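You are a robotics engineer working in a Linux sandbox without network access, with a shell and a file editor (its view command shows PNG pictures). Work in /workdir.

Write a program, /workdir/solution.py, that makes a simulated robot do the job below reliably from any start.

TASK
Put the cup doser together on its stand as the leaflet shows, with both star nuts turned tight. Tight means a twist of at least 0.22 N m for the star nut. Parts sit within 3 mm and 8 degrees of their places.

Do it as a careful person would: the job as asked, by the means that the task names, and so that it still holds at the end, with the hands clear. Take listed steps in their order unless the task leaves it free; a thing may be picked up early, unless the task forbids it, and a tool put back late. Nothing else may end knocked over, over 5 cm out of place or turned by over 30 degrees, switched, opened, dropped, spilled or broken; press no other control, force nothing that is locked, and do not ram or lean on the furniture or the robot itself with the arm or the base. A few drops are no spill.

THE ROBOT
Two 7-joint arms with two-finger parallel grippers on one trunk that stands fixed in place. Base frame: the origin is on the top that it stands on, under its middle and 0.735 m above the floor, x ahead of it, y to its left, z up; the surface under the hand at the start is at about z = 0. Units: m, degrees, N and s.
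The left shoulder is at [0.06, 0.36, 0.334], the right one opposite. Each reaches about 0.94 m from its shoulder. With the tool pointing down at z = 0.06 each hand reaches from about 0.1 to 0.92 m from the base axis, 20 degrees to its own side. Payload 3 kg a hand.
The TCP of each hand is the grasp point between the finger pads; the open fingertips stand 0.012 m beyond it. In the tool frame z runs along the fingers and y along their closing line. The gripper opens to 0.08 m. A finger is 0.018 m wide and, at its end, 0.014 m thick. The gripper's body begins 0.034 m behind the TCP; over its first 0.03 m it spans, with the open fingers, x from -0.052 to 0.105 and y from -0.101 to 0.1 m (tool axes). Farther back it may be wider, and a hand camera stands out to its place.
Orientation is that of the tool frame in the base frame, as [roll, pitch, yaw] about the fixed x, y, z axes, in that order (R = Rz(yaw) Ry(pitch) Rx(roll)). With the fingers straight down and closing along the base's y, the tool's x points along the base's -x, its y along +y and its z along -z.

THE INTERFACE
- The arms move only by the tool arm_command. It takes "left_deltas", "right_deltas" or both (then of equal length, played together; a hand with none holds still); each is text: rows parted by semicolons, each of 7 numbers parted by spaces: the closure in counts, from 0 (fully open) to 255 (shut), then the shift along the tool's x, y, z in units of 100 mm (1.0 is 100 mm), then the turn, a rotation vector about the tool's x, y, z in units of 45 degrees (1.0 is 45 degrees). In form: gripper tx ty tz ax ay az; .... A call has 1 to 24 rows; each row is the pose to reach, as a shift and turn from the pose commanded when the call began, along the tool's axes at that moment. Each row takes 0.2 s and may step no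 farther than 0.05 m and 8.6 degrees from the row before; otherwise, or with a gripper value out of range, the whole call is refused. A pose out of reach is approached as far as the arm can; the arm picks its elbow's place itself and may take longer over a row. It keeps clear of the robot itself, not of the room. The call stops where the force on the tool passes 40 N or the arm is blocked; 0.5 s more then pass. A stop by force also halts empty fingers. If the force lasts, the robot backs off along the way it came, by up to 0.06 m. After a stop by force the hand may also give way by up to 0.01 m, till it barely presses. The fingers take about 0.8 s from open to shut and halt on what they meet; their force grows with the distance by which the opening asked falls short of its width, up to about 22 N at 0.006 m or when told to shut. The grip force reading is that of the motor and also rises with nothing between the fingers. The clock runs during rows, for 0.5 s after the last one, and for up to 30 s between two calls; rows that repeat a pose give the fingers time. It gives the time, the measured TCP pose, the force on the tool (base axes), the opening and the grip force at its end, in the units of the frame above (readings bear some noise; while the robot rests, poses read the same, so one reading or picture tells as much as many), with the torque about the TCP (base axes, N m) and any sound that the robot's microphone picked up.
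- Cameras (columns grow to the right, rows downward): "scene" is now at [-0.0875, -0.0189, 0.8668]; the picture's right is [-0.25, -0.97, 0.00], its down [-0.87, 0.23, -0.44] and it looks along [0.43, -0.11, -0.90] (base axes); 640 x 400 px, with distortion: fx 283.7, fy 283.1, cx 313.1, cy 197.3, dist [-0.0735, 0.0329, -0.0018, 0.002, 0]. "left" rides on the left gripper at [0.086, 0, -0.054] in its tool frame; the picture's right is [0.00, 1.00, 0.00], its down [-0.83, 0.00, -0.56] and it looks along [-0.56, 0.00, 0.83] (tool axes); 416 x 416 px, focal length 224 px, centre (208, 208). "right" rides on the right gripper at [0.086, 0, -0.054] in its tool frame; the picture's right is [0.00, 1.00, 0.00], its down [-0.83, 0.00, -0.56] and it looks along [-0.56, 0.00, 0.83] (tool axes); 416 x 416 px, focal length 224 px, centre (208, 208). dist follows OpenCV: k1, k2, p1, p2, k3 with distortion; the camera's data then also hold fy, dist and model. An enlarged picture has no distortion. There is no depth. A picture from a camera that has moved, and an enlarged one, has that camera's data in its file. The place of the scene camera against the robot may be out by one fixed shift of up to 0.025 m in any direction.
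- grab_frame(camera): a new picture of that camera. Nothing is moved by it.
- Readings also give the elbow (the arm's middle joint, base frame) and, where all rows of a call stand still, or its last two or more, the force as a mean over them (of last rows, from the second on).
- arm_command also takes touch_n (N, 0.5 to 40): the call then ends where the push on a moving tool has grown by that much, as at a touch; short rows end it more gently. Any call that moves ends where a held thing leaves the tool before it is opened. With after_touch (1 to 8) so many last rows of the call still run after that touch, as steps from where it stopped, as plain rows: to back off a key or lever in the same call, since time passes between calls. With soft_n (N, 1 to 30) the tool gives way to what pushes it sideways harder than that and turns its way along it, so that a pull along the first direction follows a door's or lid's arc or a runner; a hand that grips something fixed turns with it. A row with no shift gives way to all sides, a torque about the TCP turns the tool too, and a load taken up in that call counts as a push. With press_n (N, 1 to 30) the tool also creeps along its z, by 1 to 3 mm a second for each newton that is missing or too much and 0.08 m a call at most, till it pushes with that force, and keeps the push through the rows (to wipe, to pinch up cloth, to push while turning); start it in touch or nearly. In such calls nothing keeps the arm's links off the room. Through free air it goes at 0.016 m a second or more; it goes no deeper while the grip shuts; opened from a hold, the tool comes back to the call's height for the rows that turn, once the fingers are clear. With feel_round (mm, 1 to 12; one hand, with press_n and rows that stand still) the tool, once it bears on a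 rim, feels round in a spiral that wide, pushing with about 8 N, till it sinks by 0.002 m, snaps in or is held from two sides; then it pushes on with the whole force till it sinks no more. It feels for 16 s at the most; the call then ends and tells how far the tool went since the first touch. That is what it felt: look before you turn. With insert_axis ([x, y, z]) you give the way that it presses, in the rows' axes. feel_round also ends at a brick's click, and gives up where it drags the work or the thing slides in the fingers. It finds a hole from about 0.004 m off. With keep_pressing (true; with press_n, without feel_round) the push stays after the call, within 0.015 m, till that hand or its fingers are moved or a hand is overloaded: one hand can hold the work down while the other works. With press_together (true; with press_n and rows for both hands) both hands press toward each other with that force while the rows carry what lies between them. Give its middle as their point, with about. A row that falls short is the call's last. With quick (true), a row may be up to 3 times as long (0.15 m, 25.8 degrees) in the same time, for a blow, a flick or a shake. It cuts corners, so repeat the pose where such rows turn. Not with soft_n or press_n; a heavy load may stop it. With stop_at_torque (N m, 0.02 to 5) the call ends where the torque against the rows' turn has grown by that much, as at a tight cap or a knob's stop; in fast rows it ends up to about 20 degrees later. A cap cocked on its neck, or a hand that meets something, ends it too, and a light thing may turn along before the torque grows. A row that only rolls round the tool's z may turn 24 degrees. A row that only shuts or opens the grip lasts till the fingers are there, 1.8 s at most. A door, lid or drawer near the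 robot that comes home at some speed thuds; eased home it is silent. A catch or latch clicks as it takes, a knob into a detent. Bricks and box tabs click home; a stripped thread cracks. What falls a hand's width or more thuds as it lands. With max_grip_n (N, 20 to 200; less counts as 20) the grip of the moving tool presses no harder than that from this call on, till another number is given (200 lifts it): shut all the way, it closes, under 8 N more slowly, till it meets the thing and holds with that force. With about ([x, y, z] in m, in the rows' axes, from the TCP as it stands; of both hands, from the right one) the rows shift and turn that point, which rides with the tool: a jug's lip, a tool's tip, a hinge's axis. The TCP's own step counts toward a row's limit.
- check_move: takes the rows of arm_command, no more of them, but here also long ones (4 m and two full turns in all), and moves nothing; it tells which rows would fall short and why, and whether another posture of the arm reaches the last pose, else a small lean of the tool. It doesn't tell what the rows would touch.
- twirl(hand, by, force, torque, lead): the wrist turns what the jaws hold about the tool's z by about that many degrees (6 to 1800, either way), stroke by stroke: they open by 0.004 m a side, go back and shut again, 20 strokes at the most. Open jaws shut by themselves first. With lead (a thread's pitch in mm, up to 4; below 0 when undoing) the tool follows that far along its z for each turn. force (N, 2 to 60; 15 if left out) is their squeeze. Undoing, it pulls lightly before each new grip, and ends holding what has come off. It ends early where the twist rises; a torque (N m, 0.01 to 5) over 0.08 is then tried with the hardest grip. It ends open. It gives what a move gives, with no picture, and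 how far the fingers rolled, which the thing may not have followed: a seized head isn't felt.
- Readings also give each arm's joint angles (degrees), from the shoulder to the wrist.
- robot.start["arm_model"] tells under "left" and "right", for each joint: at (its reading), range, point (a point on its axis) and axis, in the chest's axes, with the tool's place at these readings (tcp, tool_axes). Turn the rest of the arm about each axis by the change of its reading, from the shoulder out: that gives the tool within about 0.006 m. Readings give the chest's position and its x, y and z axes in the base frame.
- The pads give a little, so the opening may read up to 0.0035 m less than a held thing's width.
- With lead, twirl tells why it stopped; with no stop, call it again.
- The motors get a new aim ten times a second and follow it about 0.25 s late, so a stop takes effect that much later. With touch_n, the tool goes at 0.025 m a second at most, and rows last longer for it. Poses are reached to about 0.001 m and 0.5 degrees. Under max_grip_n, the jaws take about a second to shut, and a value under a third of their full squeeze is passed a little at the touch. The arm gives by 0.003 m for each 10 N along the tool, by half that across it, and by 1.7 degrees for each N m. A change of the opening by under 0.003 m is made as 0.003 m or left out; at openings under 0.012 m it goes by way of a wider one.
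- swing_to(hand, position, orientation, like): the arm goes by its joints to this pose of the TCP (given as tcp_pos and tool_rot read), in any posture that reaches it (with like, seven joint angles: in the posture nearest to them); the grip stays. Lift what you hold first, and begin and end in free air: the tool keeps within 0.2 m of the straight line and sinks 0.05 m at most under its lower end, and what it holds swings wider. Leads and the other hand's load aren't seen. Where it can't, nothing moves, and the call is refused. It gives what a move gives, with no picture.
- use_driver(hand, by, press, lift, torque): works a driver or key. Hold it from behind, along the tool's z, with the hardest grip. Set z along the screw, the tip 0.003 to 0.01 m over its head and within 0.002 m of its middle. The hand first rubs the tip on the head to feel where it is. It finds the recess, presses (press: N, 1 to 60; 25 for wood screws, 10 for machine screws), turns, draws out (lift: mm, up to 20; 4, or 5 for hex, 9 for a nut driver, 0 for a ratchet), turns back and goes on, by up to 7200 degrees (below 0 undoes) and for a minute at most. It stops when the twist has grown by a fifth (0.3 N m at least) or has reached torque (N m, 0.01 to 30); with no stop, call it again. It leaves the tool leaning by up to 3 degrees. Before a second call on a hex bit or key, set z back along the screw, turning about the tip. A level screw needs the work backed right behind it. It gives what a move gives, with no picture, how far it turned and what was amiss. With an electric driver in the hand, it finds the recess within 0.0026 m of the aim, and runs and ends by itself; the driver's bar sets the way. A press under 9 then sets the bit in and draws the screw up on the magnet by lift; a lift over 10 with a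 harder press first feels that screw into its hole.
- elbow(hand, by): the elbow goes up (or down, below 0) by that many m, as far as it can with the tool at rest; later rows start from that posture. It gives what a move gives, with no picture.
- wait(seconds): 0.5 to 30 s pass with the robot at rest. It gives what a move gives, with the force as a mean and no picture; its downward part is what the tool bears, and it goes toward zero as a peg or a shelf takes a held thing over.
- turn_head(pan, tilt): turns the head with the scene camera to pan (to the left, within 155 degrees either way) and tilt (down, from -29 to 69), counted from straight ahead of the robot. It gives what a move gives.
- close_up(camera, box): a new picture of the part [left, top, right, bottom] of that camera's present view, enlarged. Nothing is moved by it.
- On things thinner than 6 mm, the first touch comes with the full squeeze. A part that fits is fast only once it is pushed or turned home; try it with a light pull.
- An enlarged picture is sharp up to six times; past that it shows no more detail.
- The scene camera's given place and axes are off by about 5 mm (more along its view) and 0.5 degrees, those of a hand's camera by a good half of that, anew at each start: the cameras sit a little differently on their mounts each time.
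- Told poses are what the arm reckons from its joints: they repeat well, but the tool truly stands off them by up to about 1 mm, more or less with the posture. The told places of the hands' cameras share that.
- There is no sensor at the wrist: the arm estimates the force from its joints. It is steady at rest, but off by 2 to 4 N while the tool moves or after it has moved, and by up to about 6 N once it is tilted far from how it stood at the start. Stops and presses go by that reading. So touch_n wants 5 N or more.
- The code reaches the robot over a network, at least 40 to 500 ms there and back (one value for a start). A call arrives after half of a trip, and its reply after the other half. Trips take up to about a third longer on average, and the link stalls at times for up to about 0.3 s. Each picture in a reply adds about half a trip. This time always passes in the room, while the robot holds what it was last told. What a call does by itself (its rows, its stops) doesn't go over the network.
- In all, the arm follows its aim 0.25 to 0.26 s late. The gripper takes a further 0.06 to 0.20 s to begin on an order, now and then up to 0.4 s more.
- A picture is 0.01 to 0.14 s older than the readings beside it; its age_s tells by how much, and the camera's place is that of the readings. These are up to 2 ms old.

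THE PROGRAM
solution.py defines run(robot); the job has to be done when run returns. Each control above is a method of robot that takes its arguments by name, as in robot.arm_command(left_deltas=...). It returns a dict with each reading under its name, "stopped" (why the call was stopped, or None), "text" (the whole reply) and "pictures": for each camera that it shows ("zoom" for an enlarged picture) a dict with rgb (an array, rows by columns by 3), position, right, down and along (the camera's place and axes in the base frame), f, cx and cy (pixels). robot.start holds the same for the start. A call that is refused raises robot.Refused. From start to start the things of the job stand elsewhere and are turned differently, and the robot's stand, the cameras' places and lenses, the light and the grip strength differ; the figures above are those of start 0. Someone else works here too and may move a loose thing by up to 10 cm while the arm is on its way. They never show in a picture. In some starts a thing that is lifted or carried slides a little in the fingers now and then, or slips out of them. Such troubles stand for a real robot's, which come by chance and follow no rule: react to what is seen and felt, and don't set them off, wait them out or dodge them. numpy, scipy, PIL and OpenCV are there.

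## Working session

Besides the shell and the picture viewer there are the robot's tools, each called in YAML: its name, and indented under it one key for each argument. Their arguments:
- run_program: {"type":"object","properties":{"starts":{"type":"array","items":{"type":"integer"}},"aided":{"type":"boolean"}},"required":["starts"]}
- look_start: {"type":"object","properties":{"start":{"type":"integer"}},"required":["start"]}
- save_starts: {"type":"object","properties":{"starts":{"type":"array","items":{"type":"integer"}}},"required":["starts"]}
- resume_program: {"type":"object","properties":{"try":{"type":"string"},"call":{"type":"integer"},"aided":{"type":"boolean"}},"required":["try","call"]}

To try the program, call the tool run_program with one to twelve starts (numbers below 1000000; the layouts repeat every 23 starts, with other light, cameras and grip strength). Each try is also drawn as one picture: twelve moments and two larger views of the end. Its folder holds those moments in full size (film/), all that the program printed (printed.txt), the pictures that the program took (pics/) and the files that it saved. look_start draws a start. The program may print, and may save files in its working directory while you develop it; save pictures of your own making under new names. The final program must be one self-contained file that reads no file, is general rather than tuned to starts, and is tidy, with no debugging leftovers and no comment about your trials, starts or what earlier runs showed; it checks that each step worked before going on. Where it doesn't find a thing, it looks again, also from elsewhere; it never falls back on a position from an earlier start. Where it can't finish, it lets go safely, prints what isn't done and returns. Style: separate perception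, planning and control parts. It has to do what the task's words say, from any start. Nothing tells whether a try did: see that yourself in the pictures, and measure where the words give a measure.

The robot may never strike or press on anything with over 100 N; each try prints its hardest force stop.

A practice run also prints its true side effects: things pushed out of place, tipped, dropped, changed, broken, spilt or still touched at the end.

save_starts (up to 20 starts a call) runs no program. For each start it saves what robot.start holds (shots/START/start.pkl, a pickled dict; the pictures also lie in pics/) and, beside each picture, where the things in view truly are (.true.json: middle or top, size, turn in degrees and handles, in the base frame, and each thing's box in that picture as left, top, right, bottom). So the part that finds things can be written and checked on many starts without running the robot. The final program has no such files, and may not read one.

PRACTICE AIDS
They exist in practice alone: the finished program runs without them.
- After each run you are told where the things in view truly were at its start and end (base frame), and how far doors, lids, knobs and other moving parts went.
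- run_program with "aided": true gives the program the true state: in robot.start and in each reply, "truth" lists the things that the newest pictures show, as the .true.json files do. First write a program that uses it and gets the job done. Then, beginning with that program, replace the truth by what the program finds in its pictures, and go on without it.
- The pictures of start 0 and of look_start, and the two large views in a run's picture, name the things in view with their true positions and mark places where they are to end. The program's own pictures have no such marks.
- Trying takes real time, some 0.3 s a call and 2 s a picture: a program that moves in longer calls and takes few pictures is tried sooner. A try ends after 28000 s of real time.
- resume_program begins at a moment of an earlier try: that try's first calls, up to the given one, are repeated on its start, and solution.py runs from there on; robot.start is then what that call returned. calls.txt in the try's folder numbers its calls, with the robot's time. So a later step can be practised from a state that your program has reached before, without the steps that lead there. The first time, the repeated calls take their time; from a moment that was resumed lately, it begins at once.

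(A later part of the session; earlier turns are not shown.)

```bash
cd /workdir && cat src/p4_control.py
```

```text
# --------------------------------------------------------------------------------------
# Control
# --------------------------------------------------------------------------------------

class Setback(Exception):
    """A step did not work; the job draws back, looks again and takes another run at it."""
    weight = 1      # how many attempts it uses up


class Slip(Setback):
    """A part has left the fingers."""

    def __init__(self, kind, place):
        super().__init__(f'the {kind.name} slipped out of the fingers')
        self.place = place


class Failure(Setback):
    """A step did not work, even after all that could be done about it."""
    weight = 4


class OutOfReach(Setback):
    """The arm cannot go the way that was chosen."""
    weight = 0.25


class Link:
    """The robot, with its latest readings."""

    def __init__(self, robot):
        self.robot, self.readings = robot, robot.start

    def call(self, control, **arguments):
        try:
            reply = getattr(self.robot, control)(**arguments)
        except self.robot.Refused as refusal:
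            raise Setback(f'{control} was refused: {refusal}') from refusal
        if 'left_tcp_pos' in reply:
            self.readings = reply
        return reply

    def close_up(self, camera, box):
        reply = self.call('close_up', camera=camera, box=[int(side) for side in box])
        return Picture.from_reply(reply['pictures']['zoom'])


def closure_for(opening):
    return int(np.clip(round(255 * (1 - opening / 0.08)), 0, 255))


class Arm:
    VIEW, FOCAL = 416, 224
    ROWS = 22

    def __init__(self, link, side):
        self.link, self.side, self.chain = link, side, Chain(side)
        self.closure = closure_for(self.width)
        self.commanded = self.pose      # rows count from this pose
        self.mount = None               # how the camera truly sits, once that has been measured
        self.load = None                # the part between the fingers, in the tool frame
        self.shut_width = 0.0

    def reading(self, name):
        return self.link.readings[f'{self.side}_{name}']

    @property
    def pose(self):
        rotation = Rotation.from_euler('xyz', self.reading('tool_rot'), True)
        return make_pose(self.reading('tcp_pos'), rotation.as_matrix())

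    @property
    def height(self):
        return self.reading('tcp_pos')[2]

    @property
    def stopped(self):
        return bool(self.link.readings.get('stopped'))

    @property
    def joints(self):
        return np.array(self.reading('joint angles'))

    @property
    def width(self):
        return self.reading('width')

    @property
    def parked(self):
        return apart(self.pose, self.chain.forward(PARKED)[0])[0] < 0.03

    @property
    def riders(self):
        return [hand_at(self.width)] + ([self.load] if self.load else [])

    @property
    def carried(self):
        return self.load.moved(self.pose @ self.load.pose)

    @property
    def fingers(self):
        """What of the hand can hide things from its own camera."""
        return Body(Shape(*hand_at(self.width).shape.blocks[:7]), self.pose)

    def act(self, control, **arguments):
        """A control that finds its own way, after which the tool is commanded to where it stands."""
        reply = self.link.call(control, hand=self.side, **arguments)
        self.commanded = self.pose
        return reply

    def deltas(self, poses):
        """Poses as rows. Their turns run on past half a turn, so that each is reached the short way from the last."""
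        rows, turned = [], np.zeros(3)
        for step in inverse(self.commanded) @ np.array(poses):
            vector = rotation_vector(step)
            turned = min(vector, vector * (1 - 360 / (np.linalg.norm(vector) + 1e-9)),
                         key=lambda option: np.linalg.norm(option - turned))
            rows.append(f'{self.closure} ' + ' '.join(f'{number:.5f}' for number in (*step[:3, 3] / 0.1, *turned / 45)))
        return {f'{self.side}_deltas': ';'.join(rows)}

    def can_follow(self, way):
        """Asks the robot whether the arm would get through the poses."""
        sample = way[::-int(np.ceil(len(way) / self.ROWS))][::-1]
        return f'{self.side} hand would fall short' not in self.link.call('check_move', **self.deltas(sample))

    def rows(self, poses, **options):
        """Plays poses, one to a row. Tells whether the tool got to the last without being stopped."""
        self.link.call('arm_command', **self.deltas(poses), **options)
        arrived = not self.stopped and close(self.pose, poses[-1], 6 * MM, 2.5)
        self.commanded = blend(poses[-1], self.pose, 0.3) if arrived else self.pose
        self.check_load()
        return arrived

    def follow(self, way, **options):
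        """Plays any number of poses, catching up where the tool falls a little short. Tells whether it got through."""
        for first in range(0, len(way), self.ROWS):
            part = way[first:first + self.ROWS]
            goal = part[-1]
            if not self.rows(part + [goal], **options):
                if self.stopped or not close(self.pose, goal, 0.04, 10):
                    return False
                if not self.rows(between(self.pose, goal, 0.01, 3) + [goal], **options):
                    return False
        return True

    def move(self, *poses, step=0.02, **options):
        """Goes along straight lines through the poses. Tells whether it got there."""
        return self.follow([pose for a, b in zip([self.commanded, *poses], poses) for pose in between(a, b, step, 7)],
                           **options)

    def go(self, *poses, step=0.02, **options):
        if not self.move(*poses, step=step, **options):
            raise Setback(f'the {self.side} hand was stopped on its way')

    def rise_to(self, level):
        self.go(at_level(self.commanded, level))

    def settle(self, pose):
        """Goes to a nearby pose as exactly as the arm can."""
        for _ in range(3):
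            if not close(self.pose, pose, 0.35 * MM, 0.4):
                self.go(pose, step=0.01)

    def push_down(self, level, step, force, sway_about=None):
        """Lowers the tool toward a level until it meets a force, and leaves it resting there.

        With `sway_about`, it also turns to and fro about that pose's z axis.
        """
        drop = self.commanded[2, 3] - level
        way = between(self.commanded, shift(z=-drop) @ self.commanded, max(step, drop / self.ROWS), 7)
        if sway_about is not None:
            way = [sway_about @ turn(z=2 * np.sin(row * np.pi / 4)) @ inverse(sway_about) @ pose
                   for row, pose in enumerate(way)]
        self.rows(way + way[-1:], touch_n=force)
        if not self.stopped and self.height > level + 2 * MM:
            self.commanded = way[-1]
            self.rows([at_level(way[-1], self.height)] * 2)

    def feel_way_in(self):
        """Presses the load down on a rim and feels round until it sinks."""
        self.rows([self.commanded] * 3, press_n=8, feel_round=3, insert_axis=(-self.pose[2, :3]).tolist())
        self.commanded = self.pose

    def start_thread(self, degrees):
        """Turns the load clockwise on a stud without letting go. Tells whether a light pull then finds it caught."""
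        start = self.commanded
        self.rows([start @ turn(z=angle) for angle in np.arange(0, degrees + 1, 15)], press_n=5)
        resting = self.commanded = at_level(start @ turn(z=degrees), self.height)
        self.rows([shift(z=rise * MM) @ resting for rise in (2, 4, 6, 8, 8)])
        caught = self.height < resting[2, 3] + 2.5 * MM
        self.commanded = shift(z=8 * MM) @ resting
        self.rows([shift(z=2 * MM) @ resting] * 2)
        return caught

    def swing(self, stops):
        """Swings through postures, bringing the elbow along where rows leave it behind. Tells whether it arrived."""
        postures = [self.joints]
        for stop in stops:
            swivels = self.chain.swivel(np.linspace(postures[-1], stop, 9))
            postures.extend(np.linspace(postures[-1], stop, 2 + int(np.ptp(swivels) / 15))[1:])
        for start, end in zip(postures, postures[1:]):
            way = self.chain.swing(start, end)
            if not self.can_follow(way):
                if not self.swing_to(self.chain.forward(end)[0], end):
                    return False
            elif not self.follow(way):
                raise Setback(f'the {self.side} arm was stopped on its way')
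            if np.linalg.norm(self.chain.forward(self.joints)[1][0] - self.chain.forward(end)[1][0]) > 0.07:
                self.straighten(end)
        return True

    def swing_to(self, pose, like):
        """Has the robot go by the joints to a pose, in a posture like the given one. Tells whether it did."""
        try:
            self.act('swing_to', position=pose[:3, 3].tolist(), like=like.tolist(),
                     orientation=Rotation.from_matrix(pose[:3, :3]).as_euler('xyz', True).tolist())
        except Setback:
            return False
        self.check_load()
        return close(self.pose, pose, 0.01, 3)

    def retreat(self):
        """Goes to the parked posture where no way there is known, from above everything on the table."""
        self.move(at_level(self.commanded, max(self.height, 0.38)), touch_n=20)
        if not self.swing_to(self.chain.forward(PARKED)[0], PARKED):
            raise Setback(f'the {self.side} arm cannot get out of the way')

    def straighten(self, posture):
        """Brings the elbow to where a posture has it, in steps so small that the tool keeps its place."""
        start, pose = self.joints, self.pose
        stray = apart(self.chain.forward((start + posture) / 2)[0], self.chain.forward(start)[0])[0]
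        for like in np.linspace(start, posture, 2 + int(np.sqrt(stray / (6 * MM))))[1:]:
            if not self.swing_to(pose, like):
                break

    def open(self, opening):
        self.load = None
        if self.closure != closure_for(opening):
            self.closure = closure_for(opening)
            self.rows([self.commanded])

    def seize(self, part, width):
        """Shuts the fingers on a part. Tells whether they stopped at its width."""
        held = inverse(self.pose) @ part.pose
        self.closure = 255
        self.rows([self.commanded])
        self.shut_width = self.width
        if abs(self.width - width) < 5 * MM:
            self.load = part.moved(shift(y=-apply(held, part.shape.middle * (0, 0, 1))[1]) @ held)
        return self.load is not None

    def check_load(self):
        if self.load and self.width < self.shut_width - 0.009:
            kind, self.load = self.load.kind, None
            raise Slip(kind, self.pose[:2, 3])

    def look(self, points=None):
        """A picture from the hand's camera, enlarged to the given points."""
        box = [0, 0, self.VIEW, self.VIEW]
        if points is not None:
            offsets = apply(inverse(self.pose), points) - CAMERA
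            pixels = (self.VIEW / 2 + self.FOCAL * offsets @ np.c_[(0, 1, 0), np.cross(SIGHT, (0, 1, 0))]
                      / np.maximum(offsets @ SIGHT, 0.01)[:, None])
            half = np.clip(np.ptp(pixels, axis=0).max() / 2 + 14, 45, self.VIEW / 2)
            middle = np.clip((pixels.min(0) + pixels.max(0)) / 2, half, self.VIEW - half)
            corner = np.round(middle - half)
            box = [*corner, *np.minimum(corner + int(2 * half), self.VIEW)]
        picture = self.link.close_up(self.side, box)
        # The camera is placed by the tool's reading, so that what it sees is in the frame in which the arm moves.
        pose = make_pose(apply(self.pose, CAMERA), picture.pose[:3, :3])
        return picture.seen_from(pose if self.mount is None else pose @ self.mount)

    def twirl(self, degrees, lead, torque):
        """Screws on what is between the fingers. Gives the reason why that stopped early, if it did."""
        self.load = None
        reply = self.act('twirl', by=degrees, lead=lead, torque=torque)
        self.closure = closure_for(self.width)
        return reply['stopped']


class Head:
    VIEWS = [(0, 65), (-15, 60), (15, 60), (0, 50)]     # pan and tilt
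    SIZE, TILE = np.array([640, 400]), np.array([213, 133])

    def __init__(self, link):
        self.link, self.views = link, itertools.cycle(self.VIEWS)
        self.error = np.eye(4)      # from the told place of the camera to its true one

    def turn_to_next_view(self):
        pan, tilt = next(self.views)
        self.link.call('turn_head', pan=pan, tilt=tilt)

    def overview(self):
        return self.link.close_up('scene', (0, 0, *self.SIZE))

    def close_up(self, pixel):
        corner = np.clip(np.round(pixel - self.TILE / 2), 0, self.SIZE - self.TILE)
        return self.link.close_up('scene', (*corner, *corner + self.TILE))

    def tiles(self):
        pictures = [self.close_up(np.array([u, v])) for v in (141, 236) for u in (136, 258, 380, 502)]
        return [picture.seen_from(self.error @ picture.pose) for picture in pictures]
```

```bash
cd /workdir && sed -n 1,330p src/p5_task.py
```

```text
# --------------------------------------------------------------------------------------
# The job
# --------------------------------------------------------------------------------------

@dataclass
class Placing:
    """A load that is lined up over its seat."""
    arm: Arm
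    seat: Seat
    above: np.ndarray   # the tool's pose above the stand
    seated: float       # the tool's height with the part home
    short: float        # by how much the hand has to stay above that
    firm: bool = False  # whether the part was felt to be home: pressed down to its level, or screwed tight
    slipped: bool = False


class Job:
    ATTEMPTS = 8
    THREAD_PITCH = 1.25
    TORQUE = 0.4
    TOLERANCE = 2.8 * MM
    SPRING = 22 * MM    # how far the arm may give under a firm push
    # Where the hands look for missing parts: first where the robot hides the table from its head, then all over.
    LOOKOUTS = [(0.25, -0.7), (0.25, 0.7), (0.1, 0.0), (0.05, -0.2), (0.05, 0.2), (0.55, -0.7), (0.55, 0.7),
                *itertools.product((0.3, 0.6), (0.25, 0.0, -0.3))]
    # Shifts toward the camera's side for each try at a seat; that is the direction which a picture tells least well.
    NUDGES = np.array([-0.3, -1.1, 0.5]) * MM

    def __init__(self, robot):
        self.link = Link(robot)
        self.arms = {side: Arm(self.link, side) for side in ('left', 'right')}
        self.head = Head(self.link)
        self.workplace = Workplace()
        self.planner = Planner(self.workplace, self.arms)
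        self.placing = None
        self.drops = []         # where parts have slipped out since the last stocktaking
        self.wary = False       # whether parts that turn up are to be checked from nearby
        self.doubts = []

    # Getting about

    def travel(self, arm, way):
        """Brings an arm to the beginning of an approach. One that it cannot make is not chosen again."""
        self.park(*(other for other in self.arms.values() if other is not arm))
        self.planner.dead_ends.append((arm, way.poses[0]))
        if not self.swing(arm, way.posture):
            self.park(arm)
            if not self.swing(arm, way.posture):
                raise OutOfReach(f'there is no clear way for the {arm.side} arm')
        if not arm.can_follow(way.poses):
            arm.straighten(way.posture)
            if not arm.can_follow(way.poses):
                raise OutOfReach(f'the {arm.side} hand cannot go in that way')
        self.planner.dead_ends.pop()

    def swing(self, arm, posture):
        """Swings an arm to a posture. Tells whether there was a clear way."""
        stops = route(arm.chain, self.workplace.space(), arm.joints, posture, arm.riders)
        return stops is not None and arm.swing(stops)

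    def park(self, *arms):
        for arm in arms:
            if not arm.parked:
                if not self.swing(arm, PARKED):
                    arm.retreat()
                arm.straighten(PARKED)

    def withdraw(self):
        """Lifts the hands out from between the things on the table."""
        for arm in self.arms.values():
            tool, space = arm.pose, self.workplace.space()
            rise = next((rise for rise in np.arange(0, 0.14, 0.01) if tool[2, 3] + rise > 0.11
                         and space.tool_gap(shift(z=rise) @ tool, arm.riders, 0.03) > 0.015), 0.02)
            if rise > 0:
                arm.move(shift(z=rise) @ tool, touch_n=20)

    # Looking

    def survey(self):
        """Finds the stand and the leaflets, and measures the head's camera and one hand's against the stand."""
        workplace, head = self.workplace, self.head
        self.park(*self.arms.values())
        head.turn_to_next_view()
        overview = head.overview()
        found = find_stand(overview)
        if found is None:
            raise Setback('the stand was not found')
        seen = fit(head.close_up(overview.project(found.body.middle)), found.body,
                   Play((0.02, 0.02, 0.02), (0.3, 0.3, 5)), reach=6 * MM).body
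        workplace.stand = rough = levelled(seen)
        overview = overview.seen_from(rough.pose @ inverse(seen.pose) @ overview.pose)
        leaflets = workplace.leaflets = find_leaflets(overview)
        workplace.sides = find_sides(overview, rough)
        workplace.far_edge = find_far_edge(overview, rough, workplace.sides)
        self.calibrate(self.arms['right' if rough.pose[1, 3] > -0.1 else 'left'])
        head.error = workplace.stand.pose @ inverse(seen.pose)
        workplace.leaflets = [body.moved(workplace.stand.pose @ inverse(rough.pose) @ body.pose) for body in leaflets]
        workplace.sides += (workplace.stand.pose - rough.pose)[1, 3]
        workplace.far_edge += (workplace.stand.pose - rough.pose)[0, 3]

    def calibrate(self, arm):
        """Measures how a hand's camera sits by rolling the hand over the stand."""
        workplace, way = self.workplace, self.planner.calibration(arm)
        if way is None:
            raise Setback(f'the {arm.side} arm cannot reach the stand')
        self.travel(arm, way)
        views, stand = [], workplace.stand
        for index, pose in enumerate(way.poses[::3]):
            arm.go(*way.poses[max(0, 3 * index - 2):3 * index], pose)
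            picture, others = arm.look(), workplace.bodies(workplace.stand) + [arm.fingers]
            rough = locate(picture, stand, Play((0.02, 0.02, 0.005), (0.5, 0.5, 5)), others, 0.05,
                           [stand.pose @ turn(z=yaw) for yaw in range(-2, 3)])
            views.append(fit(picture, rough.body, Play((0.005, 0.005, 0.005), (1, 1, 1)), others))
            if views[-1].support < 0.4:
                raise Setback('the stand was not where it had been seen')
            stand = levelled(views[-1].body)
        arm.mount, workplace.stand = calibrate(views, stand)

    def ready(self, side):
        arm = self.arms[side]
        if arm.mount is None:
            self.calibrate(arm)
        return arm

    def look_at(self, place, distance):
        """Brings a hand's camera to where it sees the table around a place. Gives that arm, or None."""
        view = self.planner.view(place, distance)
        if view is None:
            return None
        arm = self.ready(view.side)
        self.travel(arm, view)
        return arm

    def zoom_in(self, arm, part, reach):
        """Finds a loose part, within `reach` of its place, in an enlarged picture."""
        around = np.vstack([part.surface + (*reach * unit(angle), 0) for angle in range(0, 360, 90)])
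        return self.workplace.sight(arm.look(around), part, [arm.fingers], reach)

    def examine(self, part):
        """Looks at a loose part from nearby, and forgets it if it is not there."""
        arm = self.look_at(part.middle, 0.22) or self.look_at(part.middle, 0.32)
        seen = self.zoom_in(arm, part, 0.015) if arm else part
        if seen:
            part.pose = seen.pose
        else:
            self.workplace.loose.remove(part)

    def add_parts(self, pictures, hiding=()):
        for part in self.workplace.discover(pictures, hiding):
            self.workplace.add(part, self.workplace.upset)
            if self.wary:
                self.examine(part)

    def take_stock(self):
        """Finds the loose parts, with the head and, while any is missing, with the hands' cameras."""
        workplace = self.workplace
        self.park(*self.arms.values())
        tiles = self.head.tiles()
        workplace.loose = [part for part in workplace.loose if still_there(part, tiles, workplace.bodies(part))]
        self.add_parts(tiles)
        for x, y in self.drops + self.LOOKOUTS:
            place = np.array([x, np.clip(y, *workplace.sides + (0.13, -0.13)), 0])
            if arm := workplace.missing() and self.look_at(place, 0.32):
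                self.add_parts([arm.look()], [arm.fingers])
        workplace.upset |= bool(workplace.missing())
        workplace.stale, self.wary, self.drops = False, True, []

    def review(self, arm, part):
        """Looks at a loose part and its neighbours from above, and checks that it is still there."""
        workplace, picture, hiding = self.workplace, arm.look(), [arm.fingers]
        gone = []
        for body in sorted(workplace.loose, key=lambda body: body is not part):
            if body is part or (apart(body.pose, part.pose)[0] < 0.2
                                and picture.edges(body, workplace.bodies(body) + hiding)[2] > 0.8):
                seen = None if body in workplace.unsure else workplace.sight(picture, body, hiding, 0.015)
                seen = seen or self.zoom_in(arm, body, 0.015)
                if seen:
                    body.pose = seen.pose
                else:
                    gone.append(body)
        if gone:
            workplace.loose = [body for body in workplace.loose if body not in gone]
            count = len(workplace.loose) + len(gone)
            for found in workplace.discover([picture], hiding):
                workplace.add(found, workplace.upset)
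            workplace.stale |= len(workplace.loose) < count
        if part in gone:
            raise Setback(f'the {part.kind.name} is no longer where it was')

    def measure_load(self, arm, picture):
        """Finds how the part sits between the fingers now."""
        tool, part = arm.pose, arm.carried
        others = [arm.fingers] + self.workplace.fixtures()[1:]
        axes, pads = tool[:3, :3], apply(tool, (0, 0, 0.007))
        firm = fit(picture, part, Play((1 * MM, 1 * MM, 0.25 * MM), (0.15, 0.25, 1.5), axes, pads), others)
        loose = Play((0.008, 1 * MM, 0.008), (1, 10, 8), axes, pads)
        slid = locate(picture, part, loose, others, 0.008)
        if max(firm.support, slid.support) < 0.55:
            slid = locate(picture, part, loose, others, 0.008,
                          [tool @ shift(z=0.007) @ turn(y=angle) @ shift(z=z * MM - 0.007) @ arm.load.pose
                           for angle in range(-48, 49, 6) for z in range(-12, 13, 4)])
        match = slid if slid.support > firm.support + 0.06 else firm
        arm.load = part.moved(inverse(tool) @ match.body.pose)
        return match.support > 0.35

    def sight_seat(self, arm, picture, seat, play):
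        """Where a seat is, as this hand's camera sees it."""
        workplace = self.workplace
        base = workplace.base(seat)
        others = workplace.bodies(base) + [arm.fingers] + ([arm.carried] if arm.load else [])
        match = fit(picture, base, Play((play, play, 0.4 * MM), (0.05, 0.05, 1.5 if seat.on else 0.2)), others)
        if match.support < 0.3:
            return workplace.place(seat)
        workplace.take_sighting(seat, match.body)
        return match.body.pose @ seat.pose

    # Taking and putting down

    def take(self, part, plan):
        """Takes a loose part with the pick that `plan` gives for it. Gives the arm that holds it."""
        looking = None
        for looks in range(5):
            pick = plan(part)
            if pick is None:
                raise Setback(f'the {part.kind.name} cannot be gripped where it lies')
            arm = self.ready(pick.way.side)
            arm.open(pick.grip.opening)
            there = arm is looking and close(arm.pose, pick.grip.poses[0], 0.02, 12)
            if not there:
                self.travel(arm, pick.way)
            if (there or looks == 2) and self.grip(arm, pick):
                return arm
            self.review(arm, part)
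            looking = arm
        raise Setback(f'the {part.kind.name} could not be taken')

    def grip(self, arm, pick):
        """Goes down on a part, grips it and lifts it. Where that fails, the hand comes back up empty."""
        part, (above, near, around) = pick.part, pick.grip.poses
        seen = arm.move(above, near, touch_n=10) and self.zoom_in(arm, part, 5 * MM)
        blocked = not seen
        if seen:
            correction, expected, part.pose = seen.pose @ inverse(part.pose), part.pose, seen.pose
            if close(expected, seen.pose, 4 * MM, 8):
                near, around = correction @ near, correction @ around
                blocked = not arm.move(near, around, step=0.005, touch_n=8)
                if not blocked and arm.seize(part, pick.grip.width):
                    self.workplace.loose.remove(part)
                    arm.go(shift(z=3 * MM) @ around, shift(z=3 * MM) @ near, above)
                    return True
        if blocked:
            self.planner.dead_ends.append((arm, above))
        arm.open(pick.grip.opening)
        arm.go(near, above)
        return False

    def put_down(self, arm, seat):
        way = self.planner.set_down(arm, seat)
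        if way is None:
            raise Setback(f'there is no free spot for the {arm.load.kind.name}')
        self.travel(arm, way)
        if arm.move(way.poses[1], touch_n=10):
            arm.move(shift(z=-3 * MM) @ way.poses[2], step=0.0015, touch_n=5)
        part = arm.carried
        arm.open(arm.width + 0.014)
        self.workplace.add(at_rest(part), unsure=lean(part.pose) > 6)
        arm.go(way.poses[0])

    def relocate(self, part, seat):
        """Stands a part that cannot be brought to its seat as it lies on a free spot."""
        arm = self.take(part, self.planner.any_pick)
        self.measure_load(arm, arm.look(arm.carried.surface))
        self.put_down(arm, seat)

    def clear_ahead(self):
        """Moves those parts away now that the growing doser would shut in."""
        workplace = self.workplace
        if workplace.stale:
            self.take_stock()
        for part in list(workplace.loose):
            seat = last_seat(part.kind)
            if part in workplace.loose and np.linalg.norm(part.middle - workplace.stand.middle) < 0.3:
                later = workplace.space(part, workplace.fitted_before(seat))
                if not grips(part, later) and self.planner.any_pick(part):
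                    self.relocate(part, seat)

    def make_room(self, part):
        """Has a closer look at a part that cannot be gripped, and moves its nearest neighbour away."""
        loose = self.workplace.loose
        self.examine(part)
        if part in loose and not self.planner.any_pick(part):
            distances = {other: np.linalg.norm(other.middle - part.middle) - other.shape.radius for other in loose}
            for other in sorted(loose, key=distances.get):
                if other is not part and distances[other] < 0.1 and self.planner.any_pick(other):
                    return self.relocate(other, last_seat(other.kind))
        return None

    def fetch(self, seat):
        """Gets a part for a seat into a hand that can bring it there."""
        workplace, planner = self.workplace, self.planner
        if workplace.stale or not any(part.kind is seat.kind for part in workplace.loose):
            self.take_stock()
        for moved in range(6):
            parts = [part for part in workplace.loose if part.kind is seat.kind]
            if not parts:
                raise Failure(f'no {seat.kind.name} was found')
            pick, makeshift = cheapest(planner.direct_pick(part, seat) for part in parts), None
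            if pick is None or (pick.way.cost > AWKWARD and not moved):
                makeshift = cheapest(planner.any_pick(part) for part in parts)
            if pick and not (makeshift and makeshift.cost + 12 < pick.way.cost):
                return self.take(pick.part, lambda part: planner.direct_pick(part, seat))
            if makeshift is None:
                self.make_room(parts[0])
                raise Setback(f'the {seat.kind.name} cannot be gripped where it lies')
            self.relocate(makeshift.part, seat)
        raise Setback(f'the {seat.kind.name} could not be stood where it can be fitted from')

    # Fitting

    def aim(self, arm, seat, play):
        """Looks at the load and its seat in one picture; gives the tool's pose that would seat it."""
        mouth = apply(self.workplace.place(seat), at_height(0.04 * unit(np.arange(0, 360, 45)), seat.depth))
        picture = arm.look(np.vstack([arm.carried.surface, mouth]) if seat.on else None)
        if not self.measure_load(arm, picture):
            return None
        place = self.sight_seat(arm, picture, seat, play)
        twist = heading(inverse(place) @ arm.carried.pose)
        if seat.kind.symmetry and seat.kind is not NUT:
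```

```bash
cd /workdir && sed -n 331,600p src/p5_task.py; cat src/dev_tail.py
```

```text
            twist = np.round(twist * seat.kind.symmetry / 360) * 360 / seat.kind.symmetry
        return place @ turn(z=twist) @ inverse(arm.load.pose)

    def line_up(self, arm, seat, nudge):
        """Brings the load just over its seat."""
        for _ in range(3):
            held = arm.load.pose
            way = held_squarely(arm.load) and self.planner.fitting(arm, seat, held, self.workplace.space())
            if not way:
                break
            place = self.workplace.place(seat)[2, 3]
            short = (way.poses[2] @ held)[2, 3] - place
            placing = self.placing = Placing(arm, seat, way.poses[0], way.poses[2][2, 3] - short, short)
            self.travel(arm, way)
            seated = self.aim(arm, seat, 1.5 * MM)
            if seated is None:
                break
            if close(held, arm.load.pose, 2.5 * MM, 2.5):
                placing.above = at_level(seated, arm.height)
                arm.go(placing.above, shift(z=seat.depth + 3 * MM) @ seated, touch_n=10)
                seated = self.aim(arm, seat, 0.6 * MM)
                if seated is not None and close(held, arm.load.pose, 3.5 * MM, 3.5):
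                    arm.settle(shift(z=seat.depth + 2 * MM) @ seated @ shift(nudge))
                    placing.seated = seated[2, 3]
                    return placing
                arm.go(placing.above)
        name, self.placing = arm.load.kind.name, None
        self.put_down(arm, seat)
        raise Setback(f'the {name} has to be gripped anew')

    def enter(self, placing, feel):
        """Lowers the load into the mouth of its seat; with `feel`, it feels for the way. Tells whether it went in."""
        arm, seat = placing.arm, placing.seat
        mouth = placing.seated + seat.depth
        entered = mouth - (3.5 if seat.on else 5.5) * MM
        arm.push_down(mouth - 8 * MM, 1 * MM, 6)
        if feel and arm.height > entered:
            arm.feel_way_in()
        return arm.height < entered

    def slide_home(self, placing):
        """Pushes the load down its shaft or hole. Tells whether it went far enough to be let go."""
        arm, seat = placing.arm, placing.seat
        lowest = placing.seated + placing.short
        if seat.on:
            self.centre_disc(arm, seat)
        goal, force = (lowest - self.SPRING, 22) if seat.kind.push_fit else (lowest, 14)
        arm.push_down(goal, 3 * MM, force)
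        if seat.kind is CUP:
            return arm.height < lowest + 3 * MM
        if arm.height > lowest + 5 * MM:
            axis = self.workplace.base(seat).pose if seat.on else self.workplace.place(seat)
            arm.push_down(max(goal, arm.height - 0.02), 1 * MM, force + 6, sway_about=axis)
            arm.push_down(goal, 3 * MM, force + 6)
        return arm.height < (placing.seated + seat.depth - 8 * MM if seat.kind.push_fit else lowest + 8 * MM)

    def centre_disc(self, arm, seat):
        """Turns a disc, by the part in its hole, to the middle of its play on the shaft."""
        stand = self.workplace.stand.pose
        x, y, _ = apply(inverse(stand), arm.carried.pose[:3, 3])
        error = (np.degrees(np.arctan2(y, x)) + 30) % 60 - 30
        if abs(error) > 0.7:
            arm.move(stand @ turn(z=-error) @ inverse(stand) @ arm.commanded, step=0.001, touch_n=6)

    def press_home(self, placing, height):
        """Presses a part that stands up to `height` too high down by its rim, with the fingertips."""
        arm, seat = placing.arm, placing.seat
        place = self.workplace.place(seat)
        on_rim = place[2, 3] + seat.kind.shape.height + FINGERTIP
        arm.go(at_level(arm.commanded, on_rim + height + 6 * MM))
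        arm.go(shift(*place[:2, 3] - arm.commanded[:2, 3]) @ arm.commanded)
        arm.open(seat.kind.width - (16 if seat.on else 9) * MM)
        arm.push_down(placing.seated + placing.short if placing.short > 1 * MM else on_rim - self.SPRING, 2 * MM, 28)
        placing.firm = arm.height < on_rim + 2 * MM
        arm.rise_to(on_rim + height + 6 * MM)
        arm.open(seat.kind.width + 2 * RELEASE)

    def screw_on(self, placing):
        """Sets a nut on its stud and starts it on the thread. Tells whether it has caught."""
        arm = placing.arm
        arm.push_down(placing.seated + placing.seat.depth - 8 * MM, 1 * MM, 6)
        return arm.start_thread(FIRST_TURN)

    def tighten(self, placing):
        """Runs the nut between the fingers down its stud, until the twist reaches the torque."""
        arm = placing.arm
        stops = (arm.twirl(900, self.THREAD_PITCH, self.TORQUE) for _ in range(4))
        placing.firm = 'rose to the torque' in next(filter(None, stops), '')
        arm.open(NUT.width + 0.014)

    def retighten(self, placing, height):
        """Goes down on a nut that is already on its stud, and tightens it."""
        arm, place = placing.arm, self.workplace.place(placing.seat)
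        arm.open(NUT.width + 0.014)
        arm.go(shift(*place[:2, 3] - arm.commanded[:2, 3]) @ arm.commanded)
        arm.go(at_level(arm.commanded, placing.seated + max(height, 0)), step=0.005, touch_n=10)
        self.tighten(placing)

    def height_over_seat(self, arm, seat, plainly=False):
        """Looks how far above its place a part stands; None if it is not to be seen there, or not `plainly`."""
        workplace, picture = self.workplace, arm.look()
        place = self.sight_seat(arm, picture, seat, 1 * MM)
        expected = part_at(seat.kind, place)
        others = workplace.bodies(expected) + [arm.fingers]
        starts = [shift(z=z) @ place @ turn(z=twist) for z in np.arange(0, seat.depth + 0.004, 0.004)
                  for twist in (range(0, 60, 15) if seat.kind is NUT else [0])]
        play = Play((0.4 * MM, 0.4 * MM, 0.01), (0.5, 0.5, 10))
        matches = [match for match in (fit(picture, expected.moved(start), play, others) for start in starts)
                   if match.support > 0.3 and match.body.pose[2, 3] > place[2, 3] - 6 * MM
                   and (not plainly or match.support > 0.42 and match.colour > 0.5 * seat.kind.share)]
        if not matches:
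            return None
        match = max(matches, key=lambda match: match.support)
        twist = heading(inverse(place) @ match.body.pose) if seat.kind.symmetry else 0
        workplace.fill(seat, twist)
        return match.body.pose[2, 3] - place[2, 3]

    def hover(self, placing):
        """Brings the hand that placed a part back above it."""
        arm = placing.arm
        if np.hypot(*(arm.pose - placing.above)[:2, 3]) < 0.03:
            return arm.rise_to(placing.above[2, 3])
        way = approach(arm.side, self.workplace.space(), [placing.above])
        if way is None:
            raise Setback(f'the {arm.side} hand cannot get back to the {placing.seat.kind.name}')
        return self.travel(arm, way)

    def inspect(self, placing):
        """How far above its place a placed part stands. One that is not seen there is looked for on the table."""
        seat, workplace = placing.seat, self.workplace
        workplace.questioned = None
        self.hover(placing)
        height = self.height_over_seat(placing.arm, seat, plainly=placing.slipped)
        if height is None:
            workplace.questioned, workplace.upset = seat, True
            self.take_stock()
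            found = seat.kind not in workplace.missing()
            workplace.questioned, placing.slipped = None, False
            if found:
                del workplace.fitted[seat]
                raise Setback(f'the {seat.kind.name} lies beside its seat')
            self.hover(placing)
            height = self.height_over_seat(placing.arm, seat)
        return height

    def confirm(self, placing):
        """Looks whether a part has gone all the way down, and presses or screws it home if it has not."""
        kind = placing.seat.kind
        for repairs in range(4):
            height, fast = self.inspect(placing), placing.firm or kind is not NUT
            if height is None and fast:
                self.doubts.append(f'the {kind.name} was not seen in its place')
                return
            height = height or 0
            allowed = max(self.TOLERANCE * (2 if placing.firm and repairs else 1), placing.short - kind.overlap)
            if fast and height < allowed:
                return
            if repairs < 3:
                (self.retighten if kind is NUT else self.press_home)(placing, height)
        raise Failure(f'the {kind.name} does not go home')

    def insert(self, arm, seat):
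        """Sets the load in its seat, aiming anew each time that it catches."""
        for tries, nudge in enumerate(self.NUDGES, 1):
            placing = self.line_up(arm, seat, nudge)
            if seat.kind is NUT:
                if self.screw_on(placing):
                    return placing
            elif self.enter(placing, feel=tries == len(self.NUDGES)) and self.slide_home(placing):
                return placing
            arm.rise_to(placing.above[2, 3])
        raise Setback(f'the {seat.kind.name} did not go in')

    def place_part(self, seat):
        """Fetches a part, sets it in its seat and lets go of it."""
        self.placing = None
        arm = next((arm for arm in self.arms.values() if arm.load), None)
        if arm and arm.load.kind is not seat.kind:
            self.put_down(arm, last_seat(arm.load.kind))
        if not (arm and arm.load):
            arm = self.fetch(seat)
        placing = self.insert(arm, seat)
        self.workplace.fill(seat)
        if seat.kind is NUT:
            self.tighten(placing)
        else:
            height = arm.height - placing.seated
            arm.open(seat.kind.width + 2 * RELEASE)
            if seat.kind.push_fit:
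                self.press_home(placing, height + 6 * MM)

    def fit_part(self, seat):
        """Puts a part in its seat and checks it. One that slips out right over its seat may have dropped into it."""
        if seat not in self.workplace.fitted:
            try:
                self.place_part(seat)
            except Slip as slip:
                if self.placing is None or np.hypot(*slip.place - self.placing.above[:2, 3]) > 0.015:
                    raise
                self.placing.slipped = True
                self.drops.append(slip.place)
                self.workplace.fill(seat)
                self.placing.arm.open(seat.kind.width + 2 * RELEASE)
        self.confirm(self.placing)
        self.planner.dead_ends.clear()

    # The whole

    def persist(self, step, *arguments):
        """Runs a step, and again after a setback, until it works or the attempts are used up."""
        spent, last = 0, None
        while True:
            try:
                if spent:
                    self.withdraw()
                return step(*arguments)
            except Setback as setback:
                if isinstance(setback, Slip):
                    self.workplace.stale = self.workplace.upset = True
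                    self.drops.append(setback.place)
                if str(setback) == last and not isinstance(setback, OutOfReach):
                    self.planner.dead_ends.clear()
                spent, last = spent + setback.weight, str(setback)
                if spent >= self.ATTEMPTS:
                    raise
                print(f'Trying again: {setback}.')

    def leave(self):
        for arm in self.arms.values():
            if arm.load:
                self.put_down(arm, last_seat(arm.load.kind))
        self.park(*self.arms.values())

    def run(self):
        try:
            self.persist(self.survey)
            self.persist(self.clear_ahead)
            for seat in SEATS:
                self.persist(self.fit_part, seat)
            print(f'All is fitted, but {" and ".join(self.doubts)}.' if self.doubts else 'The cup doser is assembled.')
        except Setback as setback:
            left = ', '.join(seat.kind.name for seat in SEATS if seat not in self.workplace.fitted)
            print(f'Not finished: {setback}. Still to be fitted: {left}.')
        try:
            self.withdraw()
            self.persist(self.leave)
        except Setback as setback:
            print(f'The arms could not be parked: {setback}.')


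def run(robot):
    Job(robot).run()


# ---- development only ----
import pickle, time, traceback, sys, builtins
np.set_printoptions(precision=4, suppress=True, linewidth=200)
LOG = dict(pics=[], fits=[], calls=[], stocks=[])
T0 = time.time(); LIMIT = 5000; _OUT = []; _NOTES = []
def _p(*a): _OUT.append(' '.join(map(str, (f'[{len(LOG["calls"])}]', *a))))
def print(*a, **k):
    _p('>>', *a)
    if not str(a[0]).startswith('CONFIRM'): _NOTES.append(_OUT[-1])
class TimeUp(Exception): pass
_call = Link.call
def call(self, control, **a):
    if self.readings['t'] > LIMIT + self.robot.start.get('t', 0): raise TimeUp()
    try: r = _call(self, control, **a)
    except Setback as e: _p('REFUSED', e, {k: np.round(v, 3) if isinstance(v, list) else v for k, v in a.items() if 'deltas' not in k}); raise
    keep = {k: v for k, v in r.items() if k != 'pictures'}
    LOG['calls'].append((control, a, keep))
    opts = {k: v for k, v in a.items() if not k.endswith('deltas')}
    extra = {k: v for k, v in keep.items() if not k.startswith(('left_', 'right_', 'chest', 'head', 'text', 'stopped', 'left joints', 'right joints', 'truth', 'stops so far'))}
    extra.pop('stops so far', None)
    if control == 'twirl' or 'press_n' in a or (r.get('stopped') and not ('touch_n' in a and 'as much as was asked' in r['stopped'] and sys._getframe(2).f_code.co_name == 'push_down')) or 'stop_at_torque' in a:
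        side = a.get('hand') or ('left' if 'left_deltas' in a else 'right')
        _p('  call', control, side, {k: v for k, v in opts.items() if k not in ('position', 'orientation', 'like', 'insert_axis', 'hand')}, 'stopped:', str(r.get('stopped')).split('; the commanded')[0], r.get(side + '_tcp_pos'), 'F', r.get(side + '_ft_force'), 'T', r.get(side + '_wrist_torque'), 'w', r.get(side + '_width'), extra)
    elif set(extra) - {'t', 'every row is in reach'} and control != 'close_up': _p('  extra', extra)
    return r
Link.call = call
def _keep(self, cam, p):
    p.index = len(LOG['pics'])
    LOG['pics'].append(dict(cam=cam, call=len(LOG['calls']), jpg=cv2.imencode('.png', p.rgb)[1], pose=p.pose, focal=p.focal, centre=p.centre))
    return p
_look, _tiles, _ov = Arm.look, Head.tiles, Head.overview
Arm.look = lambda self, *a: _keep(self, self.side, _look(self, *a))
Head.tiles = lambda self: [_keep(self, 'scene', p) for p in _tiles(self)]
Head.overview = lambda self: _keep(self, 'scene', _ov(self))
def _name(b):
    return b.kind.name if b.kind else 'stand' if b.shape is STAND else 'leaflet' if b.shape is LEAFLET else 'trunk' if b.shape is TRUNK else ('fingers', 2 * (b.shape.blocks[0].outline.centre[1] - b.shape.blocks[0].outline.halves[1]))
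def _wrap(name):
    f = globals()[name]
    def g(picture, body, play, others=(), *a, **k):
        m = f(picture, body, play, others, *a, **k)
        caller = sys._getframe(1).f_code.co_name
        if caller not in ('search', 'find_stand', '<genexpr>', '<listcomp>') and hasattr(picture, 'index'):
            d = (m.body.pose[:3, 3] - body.pose[:3, 3]) * 1000; rv = rotation_vector(m.body.pose @ inverse(body.pose))
            LOG['fits'].append(dict(pic=picture.index, caller=caller, how=name, name=_name(body), start=body.pose.copy(), pose=m.body.pose.copy(), support=m.support, play=vars(play), others=[(_name(o), o.pose.copy()) for o in others]))
            _p(f'  {name} p{picture.index} {caller} {_name(body)} sup {m.support:.2f} shown {m.shown:.2f}' + (f' col {m.colour:.2f}' if body.kind else ''), 'd', d.round(2), 'r', rv.round(2))
        return m
    globals()[name] = g
_wrap('fit'); _wrap('locate')
def _trace(cls, name, show):
    f = getattr(cls, name)
    def g(self, *a, **k):
        _p(name, show(self, *a), f't={self.link.readings["t"]} real={time.time() - T0:.0f} cpu={time.process_time():.0f}')
        return f(self, *a, **k)
    setattr(cls, name, g)
def _desc(b): return f'{b.kind.name} {b.middle[:2].round(3).tolist()}' + (f' lean {lean(b.pose):.0f}' if lean(b.pose) > 1 else '')
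_trace(Job, 'fit_part', lambda s, seat: f'==== {SEATS.index(seat)} {seat.kind.name}')
_trace(Job, 'grip', lambda s, arm, pick: f'{arm.side} {_desc(pick.part)} cost {pick.cost:.1f} tilt {180 - lean(pick.grip.poses[-1]):.0f} q {arm.joints}')
_trace(Job, 'relocate', lambda s, part, seat: _desc(part))
_trace(Job, 'put_down', lambda s, arm, seat: '')
_trace(Job, 'retighten', lambda s, p, h: h)
_trace(Job, 'press_home', lambda s, p, h: round(h * 1000, 1))
_trace(Job, 'take_stock', lambda s: '')
_trace(Arm, 'retreat', lambda s: 'RETREAT')
_trace(Job, 'line_up', lambda s, arm, seat, nudge: f'{arm.side} nudge {nudge * 1000:.1f} w {arm.width} held {arm.load.pose[:3, 3] * 1000}')
_hos = Job.height_over_seat
def height_over_seat(self, arm, seat, plainly=False):
    h = _hos(self, arm, seat, plainly); _p('HEIGHT', seat.kind.name, h and round(h * 1000, 1), 'tcp', arm.height); return h
Job.height_over_seat = height_over_seat
_pd = Arm.push_down
def push_down(self, level, step, force, sway_about=None):
    _pd(self, level, step, force, sway_about); _p('  pushed', force, 'sway' if sway_about is not None else '', 'to', round(level * 1000, 1), 'at', round(self.height * 1000, 1), 'F', self.reading('ft_force'))
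Arm.push_down = push_down
_st = Arm.start_thread
def start_thread(self, d):
    r = _st(self, d); _p('  caught', r, [(c[2][self.side + '_tcp_pos'][2], c[2][self.side + '_ft_force'][2]) for c in LOG['calls'][-4:]]); return r
Arm.start_thread = start_thread
_trace(Job, 'enter', lambda s, p: f'seated {p.seated * 1000:.1f} short {p.short * 1000:.1f}')
_trace(Job, 'screw_on', lambda s, p: f'seated {p.seated * 1000:.1f} q {p.arm.joints} held {p.arm.load.pose[:3, 3] * 1000}')
_cand = Workplace.candidates
def candidates(self, pictures, hiding, sought, supports):
    before = [(_name(b), b.pose.copy()) for b in self.bodies()]; missing = [k_.name for k_ in self.missing()]; found = []
    LOG['stocks'].append(dict(pics=[p.index for p in pictures], before=before, missing=missing, found=found)); t = time.process_time()
    for b in _cand(self, pictures, hiding, sought, supports):
        found.append((b.kind.name, b.pose.copy())); yield b
    if sought: _p('  discover', [p.index for p in pictures], len(supports), [_desc(part_at(_KN[n], p)) for n, p in found], 'missing', [k.name for k in self.missing()], 'cpu', round(time.process_time() - t))
Workplace.candidates = candidates
_trace(Job, 'examine', lambda s, part: _desc(part))
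_trace(Job, 'make_room', lambda s, part: _desc(part))
_sw = Arm.swing
def swing(self, stops):
    r = None
    try: r = _sw(self, stops); return r
    finally: _p('  swung', r, self.side, len(stops), self.joints, 'dq', (self.joints - stops[-1]).round(), 'elbow off %.3f' % np.linalg.norm(self.chain.forward(self.joints)[1][0] - self.chain.forward(stops[-1])[1][0]), 'err %.4f %.2f' % apart(self.pose, self.chain.forward(stops[-1])[0]))
Arm.swing = swing
_route = route
def route(chain, space, start, end, riders):
    t = time.process_time(); r = _route(chain, space, start, end, riders)
    if r is None: _p('  ROUTE exhausted', round(time.process_time() - t, 1), start.round(), end.round(), [round(float(clearance(chain, space, q, riders)), 4) for q in (start, end)])
    return r
_cal = calibrate
def calibrate(views, stand):
    m, s = _cal(views, stand); _p('calibrated', m[:3, 3] * 1000, rotation_vector(m), s.pose[:3, 3], heading(s.pose)); return m, s
_tg = Job.tighten
def tighten(self, placing):
    _tg(self, placing); arm = placing.arm
    if not (PROBE and placing.firm): return
    arm.closure = 255; arm.rows([arm.commanded]); start = arm.commanded; arm.rows([start] * 4); p0, T0 = arm.pose, arm.reading('wrist_torque')[2]
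    state = lambda: (round(heading(inverse(p0) @ arm.pose), 2), round(arm.reading('wrist_torque')[2] - T0, 2))
    arm.rows([start @ turn(z=0.25 * k) for k in range(1, 24)], stop_at_torque=0.3); why = self.link.readings.get('stopped'); a = state()
    arm.rows([start] * 4); _p('>> PROBE', arm.side, 'w', arm.width, a, 'back', state(), str(why)[:70]); arm.open(NUT.width + 0.014)
Job.tighten = tighten; PROBE = False
_KN = {k.name: k for k in KINDS}
STATES = {}
_fp = Job.fit_part
def fit_part(self, seat):
    w = self.workplace
    STATES[len(LOG['calls'])] = dict(t=self.link.readings['t'], seat=SEATS.index(seat), stand=w.stand.pose.copy(), leaflets=[l.pose.copy() for l in w.leaflets], loose=[(b.kind.name, b.pose.copy()) for b in w.loose],
        fitted={SEATS.index(s): p.copy() for s, p in w.fitted.items()}, sides=w.sides.copy(), drops=list(self.drops), far=w.far_edge, upset=w.upset, mounts={s: a.mount for s, a in self.arms.items()}, error=self.head.error, stale=w.stale,
        loads={s: (a.load.kind.name, a.load.pose.copy(), a.shut_width) for s, a in self.arms.items() if a.load}, joints={s: a.joints for s, a in self.arms.items()})
    if seat not in w.fitted or self.placing: _fp(self, seat)
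Job.fit_part = fit_part
def _restore(self, S):
    w = self.workplace
    w.stand = Body(STAND, S['stand']); w.leaflets = [Body(LEAFLET, p) for p in S['leaflets']]; w.loose = [part_at(_KN[n], p) for n, p in S['loose']]
    w.fitted = {SEATS[i]: p for i, p in S['fitted'].items()}; w.sides = S['sides']; w.far_edge = S.get('far', S['stand'][0, 3] + 0.38); self.wary = True; w.upset = S['upset']; self.drops = S.get('drops', []); self.head.error = S['error']; w.stale = S['stale']
    for s, a in self.arms.items(): a.mount = S['mounts'][s]
    for s, (n, p, width) in S['loads'].items(): a = self.arms[s]; a.load = part_at(_KN[n], p); a.shut_width = width; a.closure = 255
_run = run
def run(robot):
    if robot.start.get('t', 1) > 0:
        S = pickle.load(open('/workdir/resume.pkl', 'rb'))
        if 'left_tcp_pos' not in robot.start: robot.start = robot.wait(seconds=0.5)
        Job.survey = lambda self: _restore(self, S); Job.clear_ahead = lambda self: None
    try: _run(robot)
    except TimeUp: print('TIME UP')
    except Exception: print(traceback.format_exc()[-700:])
    finally:
        LOG['states'] = STATES
        pickle.dump(LOG, open('log.pkl', 'wb')); _p('END real', round(time.time() - T0), 'cpu', round(time.process_time()))
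        open('dev.txt', 'w').write('\n'.join(_OUT) + '\n'); builtins.print('\n'.join(n[:700] for n in _NOTES[-4:]), len(_NOTES), _OUT[-1])
```

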